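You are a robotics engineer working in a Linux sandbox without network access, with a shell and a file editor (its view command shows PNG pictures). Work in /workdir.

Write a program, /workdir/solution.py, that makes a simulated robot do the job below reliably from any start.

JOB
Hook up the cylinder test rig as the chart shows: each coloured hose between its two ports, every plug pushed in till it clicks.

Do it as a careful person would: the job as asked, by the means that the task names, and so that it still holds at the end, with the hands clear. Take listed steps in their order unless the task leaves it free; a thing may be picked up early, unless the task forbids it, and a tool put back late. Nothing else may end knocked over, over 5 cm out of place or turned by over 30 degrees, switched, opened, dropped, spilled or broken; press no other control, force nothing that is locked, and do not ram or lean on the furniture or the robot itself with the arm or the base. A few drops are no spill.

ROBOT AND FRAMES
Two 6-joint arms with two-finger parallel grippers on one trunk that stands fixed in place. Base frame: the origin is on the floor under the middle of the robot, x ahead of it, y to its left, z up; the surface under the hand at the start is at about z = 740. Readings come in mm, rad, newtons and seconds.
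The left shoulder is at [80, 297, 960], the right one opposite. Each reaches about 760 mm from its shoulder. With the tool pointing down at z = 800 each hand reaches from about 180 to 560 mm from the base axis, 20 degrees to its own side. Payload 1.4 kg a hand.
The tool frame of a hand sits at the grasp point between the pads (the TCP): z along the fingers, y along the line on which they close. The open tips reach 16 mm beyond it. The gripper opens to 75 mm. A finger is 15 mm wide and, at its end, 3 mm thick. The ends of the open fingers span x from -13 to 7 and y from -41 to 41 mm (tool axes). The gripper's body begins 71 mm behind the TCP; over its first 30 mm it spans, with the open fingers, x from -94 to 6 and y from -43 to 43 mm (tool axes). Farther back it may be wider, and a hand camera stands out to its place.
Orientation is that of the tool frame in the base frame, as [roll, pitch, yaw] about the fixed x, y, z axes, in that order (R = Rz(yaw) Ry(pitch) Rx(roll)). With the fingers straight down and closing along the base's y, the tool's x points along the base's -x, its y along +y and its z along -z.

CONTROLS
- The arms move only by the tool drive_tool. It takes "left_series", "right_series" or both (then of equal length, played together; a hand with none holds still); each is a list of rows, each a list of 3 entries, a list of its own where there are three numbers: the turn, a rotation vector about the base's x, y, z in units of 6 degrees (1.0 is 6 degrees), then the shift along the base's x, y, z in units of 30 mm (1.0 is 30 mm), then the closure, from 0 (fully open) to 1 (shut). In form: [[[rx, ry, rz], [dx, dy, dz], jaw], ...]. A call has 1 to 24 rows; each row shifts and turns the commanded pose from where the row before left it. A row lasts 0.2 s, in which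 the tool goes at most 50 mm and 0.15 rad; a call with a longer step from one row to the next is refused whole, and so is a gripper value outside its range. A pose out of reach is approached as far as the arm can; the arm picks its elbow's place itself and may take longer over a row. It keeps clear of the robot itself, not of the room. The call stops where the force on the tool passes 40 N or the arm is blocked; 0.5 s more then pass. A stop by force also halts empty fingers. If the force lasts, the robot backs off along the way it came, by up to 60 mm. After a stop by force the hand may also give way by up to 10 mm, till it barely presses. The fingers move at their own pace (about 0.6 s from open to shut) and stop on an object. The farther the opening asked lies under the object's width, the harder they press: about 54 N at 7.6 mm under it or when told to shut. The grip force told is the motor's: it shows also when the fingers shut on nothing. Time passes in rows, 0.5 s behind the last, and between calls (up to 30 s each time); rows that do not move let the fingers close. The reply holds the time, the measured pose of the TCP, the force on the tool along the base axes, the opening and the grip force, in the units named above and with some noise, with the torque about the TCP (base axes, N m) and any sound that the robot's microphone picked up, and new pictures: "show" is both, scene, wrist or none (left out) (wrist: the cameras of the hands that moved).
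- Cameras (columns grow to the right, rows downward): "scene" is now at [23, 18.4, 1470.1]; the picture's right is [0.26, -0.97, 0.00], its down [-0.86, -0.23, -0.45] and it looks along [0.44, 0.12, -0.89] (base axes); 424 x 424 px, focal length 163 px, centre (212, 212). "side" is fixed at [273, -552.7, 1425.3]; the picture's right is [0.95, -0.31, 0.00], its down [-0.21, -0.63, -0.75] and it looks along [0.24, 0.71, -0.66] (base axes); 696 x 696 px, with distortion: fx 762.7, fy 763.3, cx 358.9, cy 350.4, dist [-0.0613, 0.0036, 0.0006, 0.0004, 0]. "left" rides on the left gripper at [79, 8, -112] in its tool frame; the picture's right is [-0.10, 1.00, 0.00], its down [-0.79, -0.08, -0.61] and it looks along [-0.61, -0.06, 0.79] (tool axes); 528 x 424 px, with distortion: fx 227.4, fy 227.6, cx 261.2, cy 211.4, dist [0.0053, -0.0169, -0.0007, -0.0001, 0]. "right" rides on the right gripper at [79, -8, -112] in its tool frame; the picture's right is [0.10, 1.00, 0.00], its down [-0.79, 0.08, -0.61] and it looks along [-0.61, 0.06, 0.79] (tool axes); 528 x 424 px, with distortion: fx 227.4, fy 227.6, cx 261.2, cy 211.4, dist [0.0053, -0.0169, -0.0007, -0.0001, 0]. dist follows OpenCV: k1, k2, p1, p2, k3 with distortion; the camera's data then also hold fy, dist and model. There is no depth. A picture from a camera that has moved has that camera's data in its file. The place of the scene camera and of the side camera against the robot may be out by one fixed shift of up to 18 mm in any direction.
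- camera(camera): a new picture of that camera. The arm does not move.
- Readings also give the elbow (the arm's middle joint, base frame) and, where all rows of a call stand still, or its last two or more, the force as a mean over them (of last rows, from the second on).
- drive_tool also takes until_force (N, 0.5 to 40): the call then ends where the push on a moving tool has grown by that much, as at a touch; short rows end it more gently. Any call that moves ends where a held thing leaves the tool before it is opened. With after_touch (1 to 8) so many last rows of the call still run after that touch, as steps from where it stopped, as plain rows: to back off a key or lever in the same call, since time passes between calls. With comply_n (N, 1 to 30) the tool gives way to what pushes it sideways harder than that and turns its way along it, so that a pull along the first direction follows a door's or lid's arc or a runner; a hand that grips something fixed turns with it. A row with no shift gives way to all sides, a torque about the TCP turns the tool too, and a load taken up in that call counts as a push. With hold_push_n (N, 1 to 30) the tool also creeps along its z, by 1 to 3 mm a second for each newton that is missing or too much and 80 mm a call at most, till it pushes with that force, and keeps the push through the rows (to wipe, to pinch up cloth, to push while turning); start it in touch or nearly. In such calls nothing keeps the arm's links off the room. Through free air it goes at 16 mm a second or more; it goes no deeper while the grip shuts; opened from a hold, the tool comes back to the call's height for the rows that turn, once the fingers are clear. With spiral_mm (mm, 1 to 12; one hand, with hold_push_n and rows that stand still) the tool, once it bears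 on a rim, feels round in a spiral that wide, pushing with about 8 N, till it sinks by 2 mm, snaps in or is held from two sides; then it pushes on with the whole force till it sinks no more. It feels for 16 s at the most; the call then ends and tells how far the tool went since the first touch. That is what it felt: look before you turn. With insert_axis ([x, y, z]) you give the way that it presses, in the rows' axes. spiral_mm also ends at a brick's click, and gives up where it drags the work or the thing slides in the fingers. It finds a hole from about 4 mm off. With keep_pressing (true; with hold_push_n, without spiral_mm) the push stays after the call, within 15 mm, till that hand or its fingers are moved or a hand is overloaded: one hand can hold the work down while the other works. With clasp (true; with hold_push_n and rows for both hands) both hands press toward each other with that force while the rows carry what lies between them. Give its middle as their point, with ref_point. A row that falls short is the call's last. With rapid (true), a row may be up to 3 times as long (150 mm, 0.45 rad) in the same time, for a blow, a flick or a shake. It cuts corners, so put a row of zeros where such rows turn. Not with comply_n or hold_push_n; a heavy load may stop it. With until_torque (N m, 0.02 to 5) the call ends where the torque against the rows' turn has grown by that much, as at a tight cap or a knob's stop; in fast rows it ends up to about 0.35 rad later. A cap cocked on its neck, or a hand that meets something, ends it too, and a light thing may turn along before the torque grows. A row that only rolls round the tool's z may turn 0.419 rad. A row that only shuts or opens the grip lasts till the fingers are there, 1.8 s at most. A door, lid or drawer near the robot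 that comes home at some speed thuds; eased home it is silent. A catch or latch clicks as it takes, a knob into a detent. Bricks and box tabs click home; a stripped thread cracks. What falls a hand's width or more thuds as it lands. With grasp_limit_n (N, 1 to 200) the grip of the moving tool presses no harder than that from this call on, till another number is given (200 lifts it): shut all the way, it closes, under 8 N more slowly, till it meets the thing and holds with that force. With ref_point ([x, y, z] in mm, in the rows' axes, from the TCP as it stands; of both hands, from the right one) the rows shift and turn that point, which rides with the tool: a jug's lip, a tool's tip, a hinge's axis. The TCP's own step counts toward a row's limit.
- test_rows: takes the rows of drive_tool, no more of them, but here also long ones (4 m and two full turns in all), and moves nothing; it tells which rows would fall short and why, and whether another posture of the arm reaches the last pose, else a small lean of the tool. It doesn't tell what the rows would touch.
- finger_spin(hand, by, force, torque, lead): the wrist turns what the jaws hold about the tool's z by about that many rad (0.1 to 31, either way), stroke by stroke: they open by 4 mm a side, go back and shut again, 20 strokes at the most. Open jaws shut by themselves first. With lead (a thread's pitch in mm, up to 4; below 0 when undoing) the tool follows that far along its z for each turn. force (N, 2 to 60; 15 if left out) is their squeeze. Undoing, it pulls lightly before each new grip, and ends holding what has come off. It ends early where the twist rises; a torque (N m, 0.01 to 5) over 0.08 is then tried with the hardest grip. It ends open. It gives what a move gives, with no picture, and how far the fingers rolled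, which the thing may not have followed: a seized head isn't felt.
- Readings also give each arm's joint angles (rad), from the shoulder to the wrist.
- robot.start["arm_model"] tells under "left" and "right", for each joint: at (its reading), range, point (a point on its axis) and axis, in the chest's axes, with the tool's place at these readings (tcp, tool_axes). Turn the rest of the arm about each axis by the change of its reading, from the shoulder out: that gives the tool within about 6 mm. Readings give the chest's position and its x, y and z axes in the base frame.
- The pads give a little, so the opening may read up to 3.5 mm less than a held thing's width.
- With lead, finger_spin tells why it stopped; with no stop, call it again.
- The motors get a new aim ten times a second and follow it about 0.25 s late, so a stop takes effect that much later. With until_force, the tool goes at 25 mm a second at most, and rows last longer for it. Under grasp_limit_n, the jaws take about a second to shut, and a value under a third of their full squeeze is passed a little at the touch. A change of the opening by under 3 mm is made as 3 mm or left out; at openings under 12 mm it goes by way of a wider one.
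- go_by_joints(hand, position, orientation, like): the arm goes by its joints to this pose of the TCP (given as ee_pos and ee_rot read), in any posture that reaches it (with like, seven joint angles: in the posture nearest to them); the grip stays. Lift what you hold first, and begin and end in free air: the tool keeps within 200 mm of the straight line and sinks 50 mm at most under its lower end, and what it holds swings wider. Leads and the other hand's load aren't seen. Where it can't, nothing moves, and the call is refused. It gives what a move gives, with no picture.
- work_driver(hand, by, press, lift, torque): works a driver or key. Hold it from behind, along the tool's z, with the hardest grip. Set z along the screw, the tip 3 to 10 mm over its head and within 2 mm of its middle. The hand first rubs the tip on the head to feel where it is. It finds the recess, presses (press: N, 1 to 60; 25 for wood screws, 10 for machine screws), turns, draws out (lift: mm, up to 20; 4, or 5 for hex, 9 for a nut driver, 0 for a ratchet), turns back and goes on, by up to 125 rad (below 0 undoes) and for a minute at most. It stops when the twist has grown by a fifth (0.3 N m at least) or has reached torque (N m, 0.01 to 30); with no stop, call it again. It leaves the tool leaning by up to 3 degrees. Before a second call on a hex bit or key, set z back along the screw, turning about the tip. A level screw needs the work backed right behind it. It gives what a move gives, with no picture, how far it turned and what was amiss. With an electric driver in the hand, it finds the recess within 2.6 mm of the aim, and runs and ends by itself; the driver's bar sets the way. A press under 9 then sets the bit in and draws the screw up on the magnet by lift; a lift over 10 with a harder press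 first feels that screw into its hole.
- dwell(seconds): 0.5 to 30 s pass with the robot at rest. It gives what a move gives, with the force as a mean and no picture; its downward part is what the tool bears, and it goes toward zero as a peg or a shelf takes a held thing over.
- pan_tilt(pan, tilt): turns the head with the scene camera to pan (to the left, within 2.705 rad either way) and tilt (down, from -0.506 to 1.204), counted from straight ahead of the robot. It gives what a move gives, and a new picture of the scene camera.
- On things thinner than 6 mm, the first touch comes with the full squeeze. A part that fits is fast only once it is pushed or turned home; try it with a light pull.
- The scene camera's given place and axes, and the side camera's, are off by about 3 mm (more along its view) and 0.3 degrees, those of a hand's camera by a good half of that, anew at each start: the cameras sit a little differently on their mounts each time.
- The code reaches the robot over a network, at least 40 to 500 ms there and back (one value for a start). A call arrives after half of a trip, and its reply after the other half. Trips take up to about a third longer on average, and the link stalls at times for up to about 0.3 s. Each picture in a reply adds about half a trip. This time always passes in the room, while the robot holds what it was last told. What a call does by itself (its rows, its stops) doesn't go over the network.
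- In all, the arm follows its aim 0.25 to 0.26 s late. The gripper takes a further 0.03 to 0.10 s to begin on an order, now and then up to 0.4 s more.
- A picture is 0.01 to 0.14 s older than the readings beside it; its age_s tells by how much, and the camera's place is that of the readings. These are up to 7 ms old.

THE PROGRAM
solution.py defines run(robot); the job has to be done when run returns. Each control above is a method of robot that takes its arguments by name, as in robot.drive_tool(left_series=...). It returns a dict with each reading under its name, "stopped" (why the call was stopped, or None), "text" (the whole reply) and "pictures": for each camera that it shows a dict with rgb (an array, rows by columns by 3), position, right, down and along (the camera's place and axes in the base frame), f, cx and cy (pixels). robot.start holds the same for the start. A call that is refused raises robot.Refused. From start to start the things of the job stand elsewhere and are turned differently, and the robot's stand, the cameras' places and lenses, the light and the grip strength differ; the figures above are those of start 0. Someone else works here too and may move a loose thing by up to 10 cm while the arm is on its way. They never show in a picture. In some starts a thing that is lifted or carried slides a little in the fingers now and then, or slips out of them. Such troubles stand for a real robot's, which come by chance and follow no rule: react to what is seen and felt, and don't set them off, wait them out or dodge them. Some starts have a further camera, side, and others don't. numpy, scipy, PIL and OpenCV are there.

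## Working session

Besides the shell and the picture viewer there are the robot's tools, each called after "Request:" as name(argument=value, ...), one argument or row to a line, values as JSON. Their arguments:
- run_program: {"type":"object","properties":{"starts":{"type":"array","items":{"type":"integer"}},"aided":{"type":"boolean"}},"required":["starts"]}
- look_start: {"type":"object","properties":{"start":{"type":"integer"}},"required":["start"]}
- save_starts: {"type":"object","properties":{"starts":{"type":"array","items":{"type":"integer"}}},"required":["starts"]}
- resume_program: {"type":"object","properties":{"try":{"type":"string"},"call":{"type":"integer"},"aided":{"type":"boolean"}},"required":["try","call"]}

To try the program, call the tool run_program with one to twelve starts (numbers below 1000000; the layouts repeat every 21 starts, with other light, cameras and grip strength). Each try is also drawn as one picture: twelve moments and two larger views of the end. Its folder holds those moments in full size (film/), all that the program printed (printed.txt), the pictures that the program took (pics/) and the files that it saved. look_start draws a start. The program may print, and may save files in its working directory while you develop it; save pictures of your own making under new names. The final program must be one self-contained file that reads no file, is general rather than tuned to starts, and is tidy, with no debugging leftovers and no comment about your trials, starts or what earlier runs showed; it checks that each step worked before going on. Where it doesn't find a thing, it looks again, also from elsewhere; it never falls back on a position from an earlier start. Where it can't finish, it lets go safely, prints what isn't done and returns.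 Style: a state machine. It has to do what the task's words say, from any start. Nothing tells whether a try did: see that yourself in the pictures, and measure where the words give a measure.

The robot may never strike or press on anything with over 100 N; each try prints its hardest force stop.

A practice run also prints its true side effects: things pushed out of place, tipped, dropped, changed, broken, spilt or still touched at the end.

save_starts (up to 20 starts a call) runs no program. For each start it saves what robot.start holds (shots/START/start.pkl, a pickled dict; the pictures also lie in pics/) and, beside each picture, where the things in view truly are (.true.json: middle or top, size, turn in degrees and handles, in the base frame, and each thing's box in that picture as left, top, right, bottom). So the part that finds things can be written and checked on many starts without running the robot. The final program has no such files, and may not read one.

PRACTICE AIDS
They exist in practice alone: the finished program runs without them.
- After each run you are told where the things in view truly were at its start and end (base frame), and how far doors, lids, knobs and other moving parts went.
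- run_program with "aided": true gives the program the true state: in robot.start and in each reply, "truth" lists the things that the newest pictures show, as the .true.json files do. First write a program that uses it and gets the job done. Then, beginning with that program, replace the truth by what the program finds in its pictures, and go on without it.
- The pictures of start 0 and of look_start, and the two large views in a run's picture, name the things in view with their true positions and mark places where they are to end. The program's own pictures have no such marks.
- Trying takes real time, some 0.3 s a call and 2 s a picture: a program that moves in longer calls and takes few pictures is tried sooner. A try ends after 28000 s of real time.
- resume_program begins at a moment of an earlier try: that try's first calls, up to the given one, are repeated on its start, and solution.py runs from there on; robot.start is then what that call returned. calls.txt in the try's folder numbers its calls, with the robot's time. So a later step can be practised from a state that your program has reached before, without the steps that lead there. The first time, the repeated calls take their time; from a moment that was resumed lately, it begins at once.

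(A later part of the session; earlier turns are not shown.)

```bash
cd /workdir/src; cat p4_arm.py p5_plan.py
```

```text
# ---------------------------------------------------------------- the arms

# Outlines in the tool frame: one finger (y counted outward from its pad) and the gripper's body.
FINGER = np.array([(7, 0, 13), (7, 3, 13), (-5, 0, 16), (-5, 3, 16), (-15, 0, 9), (-28, 0, -14), (-50, 0, -45),
                   (6, 0, -66), (6, 24.5, -62), (6, 23, -51), (6, 15, -36), (6, 23, -71), (6, 5, -86)], float)
BODY = np.array([(6, side * y, z) for side in (-1, 1)
                 for y, z in ((43, -63), (43, -80), (37, -92), (20, -103), (20, -112))], float)
FULL_OPENING, NARROW = 75.0, 24.0
TABLE_Z = 740.0
PLATFORM = np.array([[-400, -600, 785], [172, 600, 862]])    # the robot's own, with the room that it keeps
TRAVEL_Z = 165.0


def hand_points(opening):
    """Points all over the fingers, the gripper's body and the camera, in the tool frame."""
    z = np.array([13, 10, 7, 3, -2, -8, -15, -23, -32, -42, -52, -62])
    front = np.interp(-z, [-16, -9, 14, 45, 62], [-5, -15, -30, -55, -90])
    outside = opening / 2 + np.interp(-z, [-13, 36, 62], [3, 15.5, 24.5])
    fingers = [np.c_[7 + (front - 7) * share, side * outside, z] for side in (-1, 1) for share in (0, 0.33, 0.66, 1)]
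    tips = [(x, side * (opening / 2 + y), depth) for side in (-1, 1) for y in (0, 3) for x, depth in ((-5, 16), (6, 13))]
    body = [(x, y, z) for x in (-72, -46, -20, 6) for y in (-36, 0, 36) for z in (-70, -86)]
    camera = [(79 + x, y, -112 + z) for x in (-12, 12) for y in (-20, 20) for z in (-12, 12)]
    return np.vstack(fingers + [tips, body, camera])


class Arm:
    """One arm, moved in the bench frame.

    Its readings are off by some degrees, so every picture that shows the rig also refines a calibration:
    six joint offsets, the rig's place and yaw in the base frame, and the camera's shift and turn on the hand.
    """
    SPREAD = np.r_[np.array([0.5, 0.8, 0.8, 3, 3, 4]) * DEG, 200, 200, 1, 3 * DEG, 2.5, 2, 2.5, [0.15 * DEG] * 3]
    SCATTER = np.diag(np.r_[[0.8] * 3, [0.2 * DEG] * 3] ** 2)
    STIFFNESS = np.array([280, 420, 420, 18, 14, 14]) * 1000.0    # of the joints, N mm per rad

    def __init__(self, robot, name):
        self.robot, self.name, self.side = robot, name, 1 if name == 'left' else -1
        self.chain = Chain(robot.start['arm_model'][name], np.array(robot.start['chest position']))
        self.forget()
        self.read(robot.start)
        self.start_over()
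        self.opening = NARROW
        picture = robot.start['pictures'][name]
        camera = Rotation.from_matrix(np.array([picture[k] for k in ('right', 'down', 'along')]).T).as_matrix()
        _, tcp, tool = self.reading
        self.lens, self.mount_axes = Lens(picture), tool.T @ camera
        self.mount = tool.T @ (np.array(picture['position']) - tcp)

    # -- where the hand is

    def forget(self):
        self.guess = np.r_[np.zeros(6), 490, 0, TABLE_Z, np.zeros(7)]
        self.fit, self.covariance, self.sightings = self.guess.copy(), np.diag(self.SPREAD ** 2), []

    def read(self, reply):
        name = self.name
        self.reading = (np.array(reply[name + '_joint angles'])[Chain.JOINTS], np.array(reply[name + '_ee_pos']),
                        Rotation.from_euler('xyz', reply[name + '_ee_rot']).as_matrix())
        self.force = np.array(reply.get(name + '_mean force', reply[name + '_wrist_force']))
        self.width, self.reply = reply[name + '_width'], reply

    def start_over(self):
        """Takes the measured pose as the commanded one, as the robot does after a stop."""
        self.command, self.trim, self.goal = self.reading[1:], np.zeros(6), self.pose()

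    def tool(self, reading=None):
        """The TCP, the tool's axes and the Jacobian in the bench frame."""
        q, read_tcp, read_axes = reading or self.reading
        plain_tcp, plain_axes, _, _ = self.chain.forward(q)
        tcp, axes, jacobian, _ = self.chain.forward(q + self.fit[:6])
        back = turn(-self.fit[9] * UP)
        return (back @ (read_tcp + tcp - plain_tcp - self.fit[6:9]), back @ axes @ plain_axes.T @ read_axes,
                np.vstack([back @ jacobian[:3], back @ jacobian[3:]]))

    def pose(self):
        return pose_of(*self.tool()[:2])

    def camera(self, reading=None):
        """The camera's place and axes in the bench frame, and how they change with the calibration."""
        tcp, axes, jacobian = self.tool(reading)
        lever = axes @ (self.mount + self.fit[10:13])
        slope = np.zeros((6, 16))
        slope[:3, :6], slope[3:, :6] = jacobian[:3] - skew(lever) @ jacobian[3:], jacobian[3:]
        slope[:3, 6:9], slope[:3, 9], slope[5, 9] = -turn(-self.fit[9] * UP), np.cross(tcp + lever, UP), -1
        slope[:3, 10:13] = slope[3:, 13:16] = axes
        return tcp + lever, axes @ turn(self.fit[13:16]) @ self.mount_axes, slope

    def calibrate(self):
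        for _ in range(3):
            normal = np.diag(self.SPREAD ** -2)
            pull = normal @ (self.fit - self.guess)
            for reading, seen_place, seen_axes, weight in self.sightings:
                place, axes, slope = self.camera(reading)
                miss = np.r_[place - seen_place, turn_of(axes @ seen_axes.T)]
                if len(self.sightings) > 3:
                    weight = weight / (1 + miss @ weight @ miss / 25)
                normal, pull = normal + slope.T @ weight @ slope, pull + slope.T @ weight @ miss
            self.covariance = np.linalg.inv(normal)
            self.fit = self.fit - self.covariance @ pull

    def free_of_hand(self, shape):
        hidden = np.zeros(shape, np.uint8)
        finger = FINGER + [0, self.width / 2, 0]
        for part in (BODY, finger, finger * [1, -1, 1]):
            pixels = self.lens.pixels((part - self.mount - self.fit[10:13]) @ self.mount_axes)
            cv2.fillConvexPoly(hidden, cv2.convexHull(np.round(pixels).astype(np.int32)), 1)
        hidden = cv2.dilate(hidden, np.ones((7, 7), np.uint8))
        hidden[:2] = hidden[-2:] = hidden[:, :2] = hidden[:, -2:] = 1
        return (1 - hidden).astype(np.float32)

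    def look(self):
        """Takes a picture and, where it shows the rig, corrects the camera's place by it."""
        self.send(self.rest(2), show='wrist')
        rgb = self.reply['pictures'][self.name]['rgb']
        place, axes, slope = self.camera()
        view = View(rgb, self.lens, place, axes, self.free_of_hand(rgb.shape[:2]))
        if not self.sightings and not locate_rig(view):
            raise Failed('the rig is not in sight')
        certainty = np.linalg.inv(slope @ self.covariance @ slope.T + 4 * self.SCATTER)
        stages = ((5, 8), (3, 4), (2, 2), (2, 2)) if self.sightings else ((2, 2),)
        told, view.edges, view.ports = track_rig(view, certainty, stages)
        say('  view #%d' % sum('view' in r for r in LOG), self.name, 'ports', view.ports, 'edges %d' % view.edges, 'innov', view.place - place, turn_of(view.axes @ axes.T) / DEG)  # dev
        if view.ports >= 2 or view.edges > 60:
            weight = np.linalg.inv(np.linalg.inv(told / 4 + 1e-6 * np.eye(6)) + self.SCATTER)
            self.sightings.append((self.reading, view.place, view.axes, weight))
            self.calibrate()
        else:
            view.place, view.axes = place, axes
        view.tool = view.axes @ self.mount_axes.T @ turn(-self.fit[13:16])
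        view.tcp = view.place - view.tool @ (self.mount + self.fit[10:13])
        view.drift = view.tcp - self.tool()[0]
        self.reply['view'] = dict(h=self.name, place=view.place, axes=view.axes, tcp=view.tcp, tool=view.tool, fit=self.fit.copy(), told=told, ports=view.ports, edges=view.edges)  # dev
        return view

    # -- moving

    def joints(self, poses):
        """The joint readings at which the hand is at these poses, and by how much it would miss them."""
        swing = turn(self.fit[9] * UP)
        q, miss = self.chain.inverse(poses[..., :3] @ swing.T + self.fit[6:9], swing @ tool_axes(poses))
        return q - self.fit[:6], miss

    def reaches(self, poses, opening=NARROW):
        """Whether the hand can take these poses without meeting a joint's end or the robot's platform."""
        q, miss = self.joints(poses)
        tcp, axes, _, points = self.chain.forward(q)
        hand = tcp[..., None, :] + hand_points(opening) @ axes.swapaxes(-1, -2)
        return ((miss < 1) & ((q > self.chain.limits[:, 0] + 0.05) & (q < self.chain.limits[:, 1] - 0.05)).all(-1)
                & (norm(points[..., 3, :] - points[..., 1, :]) < 0.985 * self.chain.length)
                & ~((hand > PLATFORM[0]) & (hand < PLATFORM[1])).all(-1).any(-1))

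    def rest(self, count):
        return [[[0, 0, 0], [0, 0, 0], 1 - self.opening / FULL_OPENING]] * count

    def rows(self, postures):
        """Rows that lead the command through these postures."""
        rows = []
        for tcp, axes in zip(*self.chain.forward(np.atleast_2d(postures))[:2]):
            tcp, axes = tcp + self.trim[:3], turn(self.trim[3:]) @ axes
            shift, swing = tcp - self.command[0], turn_of(axes @ self.command[1].T)
            count = int(max(norm(shift) / 49, norm(swing) / 0.147)) + 1
            rows += [[list(swing / count / (6 * DEG)), list(shift / count / 30), 1 - self.opening / FULL_OPENING]] * count
            self.command = tcp, axes
        return rows

    def send(self, rows, show='none'):
        for first in range(0, len(rows), 24):
            self.read(self.robot.drive_tool(**{self.name + '_series': rows[first:first + 24]}, show=show))
            LOG.append(self.reply); self.reply['cmd'] = (self.name, self.command)  # dev
            if self.reply['stopped'] or 'out of reach' in self.reply['text']:
                say('  SHORT', self.reply['stopped'], [l for l in self.reply['text'].split('\n') if 'reach' in l])  # dev
                self.start_over()
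                raise Failed(f'the {self.name} arm was held up')

    def move(self, *poses, step=35):
        """Moves in straight lines through the poses, by at most step mm in a row."""
        path = []
        for target in poses:
            change = target - self.goal
            count = int(max(norm(change[:3]) / step, norm(change[3:]) * 300 / step)) + 1
            path += [self.goal + change * (k + 1) / count for k in range(count)]
            self.goal = np.array(target)
        self.send(self.rows(self.joints(np.array(path))[0]) + self.rest(1))
        say(self.name, 'move', deg(self.goal), 'err', deg(self.pose() - self.goal), 'F', self.force, 'w', self.width)  # dev

    def settle(self, within=0.7, tries=3):
        """Trims the command till the hand rests at its goal."""
        for _ in range(tries):
            tcp, axes, _ = self.tool()
            miss = np.r_[self.goal[:3] - tcp, turn_of(tool_axes(self.goal) @ axes.T)]
            if norm(miss[:3]) < within and norm(miss[3:]) < DEG:
                break
            self.trim = self.trim + miss * [0.8, 0.8, 0.8, 0.5, 0.5, 0.5]
            self.move(self.goal)


    def overhead(self, hand_pose):
        """Poses that lead from this one up to where the hand may travel freely."""
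        clear = raised(hand_pose, np.clip(110 - hand_pose[2], 0, 60))
        top = np.r_[min(clear[0], -100), clear[1], max(clear[2], TRAVEL_Z), clear[3], np.clip(clear[4], 0.45, 0.55), 0]
        return [clear, top] if hand_pose[2] < TRAVEL_Z - 1 else []

    def travel(self, target):
        """Goes to a pose over the tops of all things."""
        self.move(*self.overhead(self.goal), *self.overhead(target)[::-1], target, step=45)

    def park(self):
        """Takes the hand out of the other one's way."""
        parked = pose(300 - self.fit[6], 520 * self.side - self.fit[7], 200, 10 * self.side, 25)
        if norm(self.goal[:3] - parked[:3]) > 40:
            self.travel(parked)

    def set_opening(self, opening):
        self.opening = opening
        self.send(self.rest(3))

    def press(self, hand_pose, point, force, rows=2):
        """Holds a pose while the hand presses with this force at a point; the soft joints are led by their give."""
        tcp, _, jacobian = self.tool()
        give = jacobian.T @ np.r_[force, np.cross(point - tcp, force)] / self.STIFFNESS
        start = self.chain.inverse(self.command[0] - self.trim[:3], turn(-self.trim[3:]) @ self.command[1])[0]
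        self.goal = hand_pose
        self.send(self.rows(np.linspace(start, self.joints(hand_pose)[0] + give, rows + 1)[1:]) + self.rest(2))

    def touch_table(self, firmness):
        """Goes down in small steps till the table pushes back."""
        before = self.force[2]
        for _ in range(9):
            self.move(raised(self.goal, -1.2))
            if self.force[2] - before > firmness:
                return


# ---------------------------------------------------------------- choosing where and how to grip

SOLIDS = np.vstack([BLOCKS, ROUND_PARTS, np.stack([PORT_ROW - [0, 9, 9], PORT_ROW + [-PORT_X, 9, 9]], 1),
                    [[[-200, -600, 0], [0, -338, 40]]]])    # the last: the things of the next work place
HOVER = 32.0


@dataclass
class Grasp:
    """A way to take a hose or a plug from the table."""
    arm: Arm
    spot: np.ndarray    # what is taken: x, y, z, yaw, tilt
    is_plug: bool
    flip: float         # the hand's yaw less the spot's
    pitch: float
    roll: float
    opening: float
    cost: float = 0.0

    def pose(self, spot=None):
        """The hand's pose with the spot between the pads and the lower fingertip on the table."""
        spot = self.spot if spot is None else spot
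        yaw, sin, cos = spot[3] + self.flip, np.sin(self.pitch), np.cos(self.pitch)
        ahead = 16 * sin + (3.5 if self.is_plug else -1)
        depth = max(7 * sin + 13 * cos, 16 * cos - 5 * sin)
        middle = SLEEVE_RADIUS if self.is_plug else HOSE_RADIUS
        above = depth + ((self.opening / 2 + 3) * abs(np.sin(self.roll)) - middle) / np.cos(self.roll)
        yaw = wrap(yaw + 0.6 * self.arm.side) - 0.6 * self.arm.side
        return raised(np.r_[np.r_[spot[:2], middle] - ahead * heading(yaw), yaw, self.pitch, self.roll], above)

    def approach(self, spot=None):
        return np.array([raised(self.pose(spot), by) for by in (0, 15, HOVER, 70)])


class Obstacles:
    """The rig and the hoses other than the one at hand."""

    def __init__(self, hoses):
        self.balls = np.vstack([hose.balls() for hose in hoses] + [[[1000, 0, 0, 0]]])
        self.tree = cKDTree(self.balls[:, :3])

    def room(self, poses, opening):
        """The least room that the hand has at these poses: from solid things, and from hoses."""
        local = hand_points(opening)
        points = (poses[:, None, :3] + local @ tool_axes(poses).swapaxes(-1, -2)).reshape(-1, 3)
        solid = norm(np.maximum(np.maximum(SOLIDS[:, 0] - points[:, None], points[:, None] - SOLIDS[:, 1]), 0)).min(1)
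        distance, nearest = self.tree.query(points)
        return (solid - np.tile(0.05 * (16 - local[:, 2]), len(poses))).min(), (distance - self.balls[nearest, 3]).min()

    def best(self, grasps, further=lambda grasp: []):
        """The cheapest of these grasps, counting in its want of room, whose poses and further ones are in reach."""
        best = None
        for grasp in sorted(grasps, key=lambda g: g.cost):
            if best and grasp.cost >= best.cost:
                break
            solid, hoses = self.room(grasp.approach(), grasp.opening)
            grasp.cost += 3 * max(5 - solid, 0) + 4 * max(5 - hoses, 0) + 30 * (hoses < 0)
            if solid > 1.5 and not (best and grasp.cost >= best.cost):
                poses = [*grasp.approach(), *grasp.arm.overhead(grasp.approach()[2]), *further(grasp)]
                if grasp.arm.reaches(np.array(poses), grasp.opening).all():
                    best = grasp
        return best


def port_pose(arm, pitch, port):
    """The pose of a hand that has put a plug into this port, leaning as little as its reach allows, or None."""
    for roll in np.array([0, 6, 12, 18, 24]) * -arm.side:
        at = raised(np.r_[PORTS[port] - [SLEEVE_HALF + 16 * np.sin(pitch) + 3.5, 0, 0], 0, pitch, roll * DEG], 8)
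        if arm.reaches(np.array([at + [12, -8 * arm.side, 0, 0, 0, 0], at - [40, 0, 0, 0, 0, 0], raised(at, 60)])).all():
            return at
    return None


def plug_grasps(arm, plug, port):
    pitches = [pitch * DEG for pitch in (33, 39, 45) if port_pose(arm, pitch * DEG, port) is not None]
    return [Grasp(arm, plug, True, askew * DEG, pitch, roll * DEG, opening,
                  0.5 * abs(roll) + 0.4 * (pitch / DEG - 33) + 0.8 * (28 - opening) + abs(askew))
            for pitch, roll, opening, askew in product(pitches, (0, -7, 7, -14, 14, -21, 21), (28, 24, 21), (0, -8, 8, -15, 15))
            if opening > 20 + 0.4 * abs(askew)]


def hose_grasps(arms, hose, middle):
    """Grasps all along a hose, the cheaper the nearer to the point that lies so far along its line."""
    grasps = []
    spots = [(spot_on(hose.line, index), False, 3.0 * index) for index in range(16, len(hose.line) - 16, 3)]
    spots += [(plug, True, along) for plug, along in list(zip(hose.plugs, (18, 3.0 * len(hose.line) - 18)))[hose.seated:]]
    for spot, is_plug, along in spots:
        for arm, flip, roll, wide in product(arms, (0, np.pi), (0, -6, 6, -12, 12, -20, 20), (0, 1)):
            if is_plug or abs(roll) < 15:
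                cost = (abs(along - middle) / 25) ** 1.7 + 0.8 * abs(roll) + 4 * (1 - wide) + 2 * (arm.side != hose.side)
                opening = (21, 28)[wide] if is_plug else (14, 22)[wide]
                grasps.append(Grasp(arm, spot, is_plug, flip, (30 if is_plug else 17) * DEG, roll * DEG, opening, cost))
    return grasps


def ready_line(hose):
    """Where a hose's sleeves should lie for plugging it: the first near its port, the second where it can stay."""
    free = hose.root() + (hose.length + 10) * heading(np.pi + hose.side * hose.slant)
    reach = -62 - free[0]
    return np.array([free + [reach, hose.side * np.sqrt(hose.length ** 2 - reach ** 2), 0], free]) * [1, 1, 0]


def carried(spot, ends, new_ends):
    """Where a spot on a hose gets to when the hose's ends are taken to new places."""
    swing = wrap(yaw_of(new_ends[1] - new_ends[0]) - yaw_of(ends[1] - ends[0]))
    return np.r_[new_ends.mean(0) + turn(swing * UP) @ (spot[:3] - ends.mean(0)), spot[3] + swing, 0]
```

```bash
cd /workdir/src; cat p6_job.py p7_dev.py; cat ../w/off.py
```

```text
# ---------------------------------------------------------------- handling hoses and plugs

# Where to try around a port's middle (Y, Z) when the plug does not go in.
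SEARCH = [(0, 0), (0, 2), (0, -2), (2, 0), (-2, 0), (0, 4), (0, -4), (3, 3), (-3, 3), (3, -3), (-3, -3)]


def take(grasp, colour, obstacles):
    """Looks once more at what is to be taken, and takes it."""
    arm = grasp.arm
    say('TAKE', arm.name, colour, 'plug' if grasp.is_plug else 'hose', deg(grasp.pose()), grasp.opening, 'cost %.0f' % grasp.cost, obstacles.room(grasp.approach(), grasp.opening))  # dev
    arm.opening = grasp.opening
    arm.travel(raised(grasp.pose(), HOVER))
    view = arm.look()
    found = find_plug(view, colour, grasp.spot, 21) if grasp.is_plug else find_hose(view, colour, grasp.spot)
    if found is None or norm(found[:2] - grasp.spot[:2]) > 16:
        raise Failed(f'the {colour} hose is not where it was')
    say('   found', deg(found - grasp.spot), 'drift', view.drift)  # dev
    grasp.spot = found
    if obstacles.room(grasp.approach(), grasp.opening)[0] <= 0:
        raise Failed(f'no room to take the {colour} hose')
    grasp.spot[:2] -= view.drift[:2]
    arm.move(raised(grasp.pose(), 20))
    arm.settle(1.5, 1)
    arm.move(raised(grasp.pose(), 5), step=15)
    arm.settle(1.2, 1)
    arm.touch_table(4.5 + 25 * abs(np.sin(grasp.roll)))
    arm.set_opening(0)
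    say('   grip', arm.width, 'dz', arm.pose()[2] - grasp.pose()[2], 'F', arm.force)  # dev
    if not holds(grasp):
        raise Failed(f'missed the {colour} hose')


def holds(grasp):
    return 10.5 < grasp.arm.width < 16.5 if grasp.is_plug else 1.5 < grasp.arm.width < 8.5


def let_go(arm):
    arm.set_opening(NARROW)
    arm.move(*arm.overhead(arm.goal), step=25)


class HeldPlug:
    """A plug in the fingers."""

    def __init__(self, grasp, colour):
        self.grasp, self.arm, self.colour = grasp, grasp.arm, colour
        tcp, axes, _ = self.arm.tool()
        self.middle = axes.T @ (np.r_[grasp.spot[:2], SLEEVE_RADIUS] - tcp) * [1, 0, 1]
        self.axis = tool_axes(pose(0, 0, 0, 0, grasp.pitch / DEG)).T @ [1, 0, 0]
        self.tip = self.middle + TIP * self.axis
        say('   in hand', tool_axes(pose(0, 0, 0, 0, grasp.pitch / DEG)) @ self.middle)  # dev

    def tip_place(self):
        tcp, axes, _ = self.arm.tool()
        return tcp + axes @ self.tip

    def hand_for(self, tip, angles):
        return np.r_[tip - tool_axes(np.r_[tip, angles]) @ self.tip, angles]

    def sight(self):
        """Finds the tip by a picture that shows the sleeve and the rig together."""
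        view = self.arm.look()
        axis, up = view.tool @ self.axis, view.tool @ np.cross(self.axis, [0, 1, 0])
        certainty = np.diag([4.0, 4.0, 4.0, 0.02, 0.02]) ** 2
        certainty = np.linalg.inv(certainty)
        certainty[:3, :3] += np.outer(up, up) / 0.1 ** 2
        guess = np.r_[view.tcp + view.tool @ self.middle, yaw_of(axis), np.arcsin(axis[2])]
        plug, quality = fit_plug(view, self.colour, guess, certainty, (8, 5, 3, 2, 2))
        say('   held', deg(plug), 'moved', deg(plug - guess), 'quality %.2f' % quality, 'drift', view.drift)  # dev
        self.arm.reply['view']['held'] = (self.colour, plug)  # dev
        if quality < 0.25:
            raise Failed(f'the {self.colour} plug is not seen in the fingers')
        tcp, axes, _ = self.arm.tool()
        self.middle = view.tool.T @ (plug[:3] - view.tcp)
        self.tip = axes.T @ (plug[:3] + TIP * plug_axes(plug)[:, 0] - tcp)

    def press(self, aim, angles, force, rows=2):
        tip = self.tip_place()
        self.arm.press(self.hand_for(np.r_[tip[0] + 2 * np.sign(force), aim[1:]], angles), tip, np.array([force, 0, 0]), rows)
        say('   press', force, 'tip', self.tip_place() - aim, deg(self.arm.pose())[3:], 'F', self.arm.force, 'w', self.arm.width, [l for l in self.arm.reply['text'].split('\n') if 'heard' in l])  # dev
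        return self.tip_place()[0] - PORT_X - 0.3 * force

    def push_home(self, aim, angles):
        """Pushes harder and harder while the plug goes in; tells whether it snapped."""
        for force in range(3, 34, 3):
            depth = self.press(aim, angles, force)
            if 'snap' in self.arm.reply['text']:
                return True
            if force >= 15 and depth < 2:
                break
        return False

    def plug_into(self, port, angles):
        arm = self.arm
        for attempt, (y, z) in enumerate(SEARCH):
            aim = PORTS[port] + [0, y, z]
            arm.move(self.hand_for(aim - [9, 0, 0], angles), step=10)
            arm.settle(1.0, 2)
            self.sight()
            for gap in (6, 3):
                arm.move(self.hand_for(aim - [gap, 0, 0], angles), step=10)
                arm.settle(0.5, 2)
            say('   aim', port, (y, z), 'tip', self.tip_place() - aim)  # dev
            snapped = self.push_home(aim, angles)
            self.press(aim, angles, 8, 3)
            self.press(aim, angles, 0, 3)
            if snapped:
                v = arm.look(); arm.reply['view']['seated'] = (self.colour, port, self.middle, self.axis, self.tip)  # dev
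                if self.press(aim, angles, -5, 3) > 9:
                    self.press(aim, angles, 0)
                    return
        raise Failed(f'the {self.colour} plug does not go into port {port}')


# ---------------------------------------------------------------- the job

class Job:
    """The state machine: each state does its step and gives the next state."""

    def __init__(self, robot):
        self.arms = {arm.side: arm for arm in (Arm(robot, 'left'), Arm(robot, 'right'))}
        self.hoses, self.hose, self.grasp = chart(), None, None
        self.failures = 0

    def calibrate(self):
        for side, arm in self.arms.items():
            self.arms[-side].park()
            for y, x, pitch in ((60, -150, 42), (0, -110, 45), (130, -130, 38), (-40, -90, 40)):
                arm.travel(pose(x, side * y, TRAVEL_Z, 0, pitch))
                try:
                    arm.look()
                    break
                except Failed:
                    continue
            else:
                raise Failed('the rig is not found')
            arm.goal = arm.pose()
            for x, y, z, yaw, pitch, roll in ((-120, -30, 110, 25, 25, 0), (-110, 150, 80, 50, 30, 0),
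                                              (-90, 60, 80, 0, 33, -15), (-130, 120, 80, -85, 25, 0)):
                there = pose(x, side * y, z, side * yaw, pitch, side * roll)
                if arm.reaches(there):
                    arm.move(there)
                    arm.look()
        return self.survey

    def survey(self):
        views = []
        for side, arm in sorted(self.arms.items(), key=lambda item: item[0] * item[1].goal[1]):
            places = np.array([pose(-205, side * y, z, 0, pitch) for pitch in (5, 12) for z in (190, 170) for y in (150, 190)])
            arm.opening = NARROW
            arm.travel(places[arm.reaches(places).argmax()])
            views.append(arm.look())
        maps = top_view(views)
        for hose in self.hoses:
            if hose.seated < 2:
                hose.locate(maps[hose.colour], views)
                say('  ', hose.colour, hose.seated, None if hose.line is None else (3 * len(hose.line), deg(hose.plugs[0]), deg(hose.plugs[1])))  # dev
        LOG[-1]['survey'] = [(h.colour, h.balls(), h.plugs) for h in self.hoses]  # dev
        return self.choose

    def obstacles(self):
        return Obstacles([hose for hose in self.hoses if hose is not self.hose])

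    def choose(self):
        left = sorted((hose for hose in self.hoses if hose.seated < 2), key=lambda hose: -hose.seated)
        if not left:
            return self.finish
        hose = self.hose = left[0]
        if not hose.whole():
            raise Failed(f'the {hose.colour} hose is not found')
        arm, obstacles = self.arms[hose.side], self.obstacles()
        free = hose.plugs[1][:3] - hose.root()
        slant = wrap(yaw_of(free) - np.pi) * hose.side
        say('CHOOSE', hose.colour, hose.seated, 'slant %.0f dist %.0f' % (slant / DEG, norm(free[:2])))  # dev
        if hose.seated or (-6 * DEG < slant - hose.slant < 10 * DEG and norm(free[:2]) > hose.length - 15):
            self.grasp = obstacles.best(plug_grasps(arm, hose.plugs[hose.seated], hose.ports[hose.seated]))
            if self.grasp and self.grasp.cost < 45:
                return self.plug
        if hose.seated:
            raise Failed('no swing yet')
        return self.shift

    def shift(self):
        hose, obstacles = self.hose, self.obstacles()
        ends, new_ends = np.array(hose.plugs)[:, :3] * [1, 1, 0], ready_line(hose)

        def way(grasp):
            start, end = grasp.pose(), grasp.pose(carried(grasp.spot, ends, new_ends))
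            height = 0.36 * hose.length
            return [raised(start, 40), raised(start, height), raised(end, height), raised(end, 40), raised(end, 2)]

        grasp = obstacles.best(hose_grasps(self.arms.values(), hose, 1.5 * len(hose.line)), way)
        if grasp is None:
            raise Failed(f'no way to take the {hose.colour} hose')
        self.arms[-grasp.arm.side].park()
        take(grasp, hose.colour, obstacles)
        grasp.arm.move(*way(grasp)[:3], step=20)
        peek(grasp.arm)  # dev
        grasp.arm.move(*way(grasp)[3:], step=14)
        let_go(grasp.arm)
        hose.shifts += 1
        return self.survey

    def plug(self):
        hose, grasp = self.hose, self.grasp
        arm, port = grasp.arm, hose.ports[hose.seated]
        self.arms[-arm.side].park()
        take(grasp, hose.colour, self.obstacles())
        held, angles = HeldPlug(grasp, hose.colour), port_pose(arm, grasp.pitch, port)[3:]
        lifted, before = raised(arm.goal, 45), held.hand_for(PORTS[port] + [-14, 0, 12], angles)
        way = [lifted, before]
        if hose.seated:
            halfway = (lifted + before) / 2
            way = [lifted, halfway + [0, -40 * hose.side, 20, 0, 0, 0], before + [-25, -30 * hose.side, 15, 0, 0, 0], before]
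        arm.move(*way, step=12)
        peek(arm)  # dev
        if not holds(grasp):
            raise Failed(f'the {hose.colour} plug slipped')
        held.plug_into(port, angles)
        hose.seated += 1
        let_go(arm)
        return self.survey

    def recover(self):
        for arm in self.arms.values():
            if arm.opening == 0:
                let_go(arm)
        return self.survey if self.failures < 3 else self.finish

    def finish(self):
        for arm in self.arms.values():
            arm.park()
        for hose in self.hoses:
            for port in hose.ports[hose.seated:]:
                print(f'Not done: the {hose.colour} hose is not plugged into port {port}.')
        return None


def run(robot):
    return dev_run(robot)  # dev
    job = Job(robot)
    state = job.calibrate
    while state:
        try:
            state = state()
        except Failed as failure:
            print(failure)
            job.failures += 1
            state = job.recover



RESUME = None  # dev
SCRIPT = None  # dev
class Counted:  # dev
    def __init__(self, robot): self.r, self.start, self.Refused, self.n = robot, robot.start, robot.Refused, 0  # dev
    def __getattr__(self, k):  # dev
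        def f(**a):  # dev
            self.n += 1  # dev
            return getattr(self.r, k)(**a)  # dev
        return f  # dev
    def __reduce__(self): return (int, (0,))  # dev
def peek(arm):  # dev
    r = arm.robot.camera(camera='side' if 'side' in arm.robot.start['pictures'] else 'scene')  # dev
    return r.get('truth')  # dev
def dev_run(robot):  # dev
    import time, traceback  # dev
    robot = Counted(robot)  # dev
    if RESUME:  # dev
        st = pickle.load(open('/workdir/runs/%s/states.pkl' % RESUME[0], 'rb')); robot.start = st['start']; robot.n = RESUME[1]  # dev
        name, job = pickle.loads(st[RESUME[1]]); state = getattr(job, name)  # dev
        for a in job.arms.values(): a.robot = robot  # dev
    else:  # dev
        job = Job(robot); state = job.calibrate  # dev
    states = {'start': robot.start}  # dev
    try:  # dev
        if SCRIPT: state = SCRIPT(job)  # dev
        while state:  # dev
            say('STATE', state.__name__, 'call', robot.n, 'cpu %.0f' % time.process_time())  # dev
            states[robot.n] = pickle.dumps((state.__name__, job))  # dev
            try: state = state()  # dev
            except Failed as failure: say('FAILED', failure); job.failures += 1; state = job.recover  # dev
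        peek(job.arms[1])  # dev
    finally:  # dev
        pickle.dump([robot.start] + LOG, open('log.pkl', 'wb')); pickle.dump(states, open('states.pkl', 'wb'))  # dev

import sys; sys.path.insert(0,'/workdir/src')
from lib import *
import lib, glob
np.set_printoptions(precision=1,suppress=True,linewidth=190)
ORI={0:(490,96),1:(540,46),2:(540,-4),3:(490,-104),4:(440,46),5:(540,-54),6:(490,-4),7:(490,-4),8:(440,46),9:(540,-4),10:(540,-104),11:(490,-4),12:(490,-4),13:(490,46),14:(490,96),15:(540,-104),16:(540,-54),17:(540,96),18:(540,96),19:(490,-54),20:(440,-54)}
class Fake:
    def __init__(s,st): s.start=st
def load(run):
    log=pickle.load(open(glob.glob('/workdir/runs/'+run)[0]+'/log.pkl','rb')); rb=Fake(log[0]); arms={h:Arm(rb,h) for h in ('left','right')}; out=[]
    for r in log[1:]:
        if 'view' in r:
            d=r['view']; a=arms[d['h']]; a.read(r); a.fit=d['fit']; rgb=r['pictures'][a.name]['rgb']
            v=View(rgb,a.lens,d['place'],d['axes'],a.free_of_hand(rgb.shape[:2])); v.__dict__.update(d); v.reading=a.reading; v.reply=r; v.arm=a; v.width=a.width; out.append(v)
    return arms,out
def grid(ims,cols,f='v.png'):
    ims=list(ims)
    while len(ims)%cols: ims.append(np.zeros_like(ims[0]))
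    cv2.imwrite(f,np.vstack([np.hstack(ims[i:i+cols]) for i in range(0,len(ims),cols)]))
```

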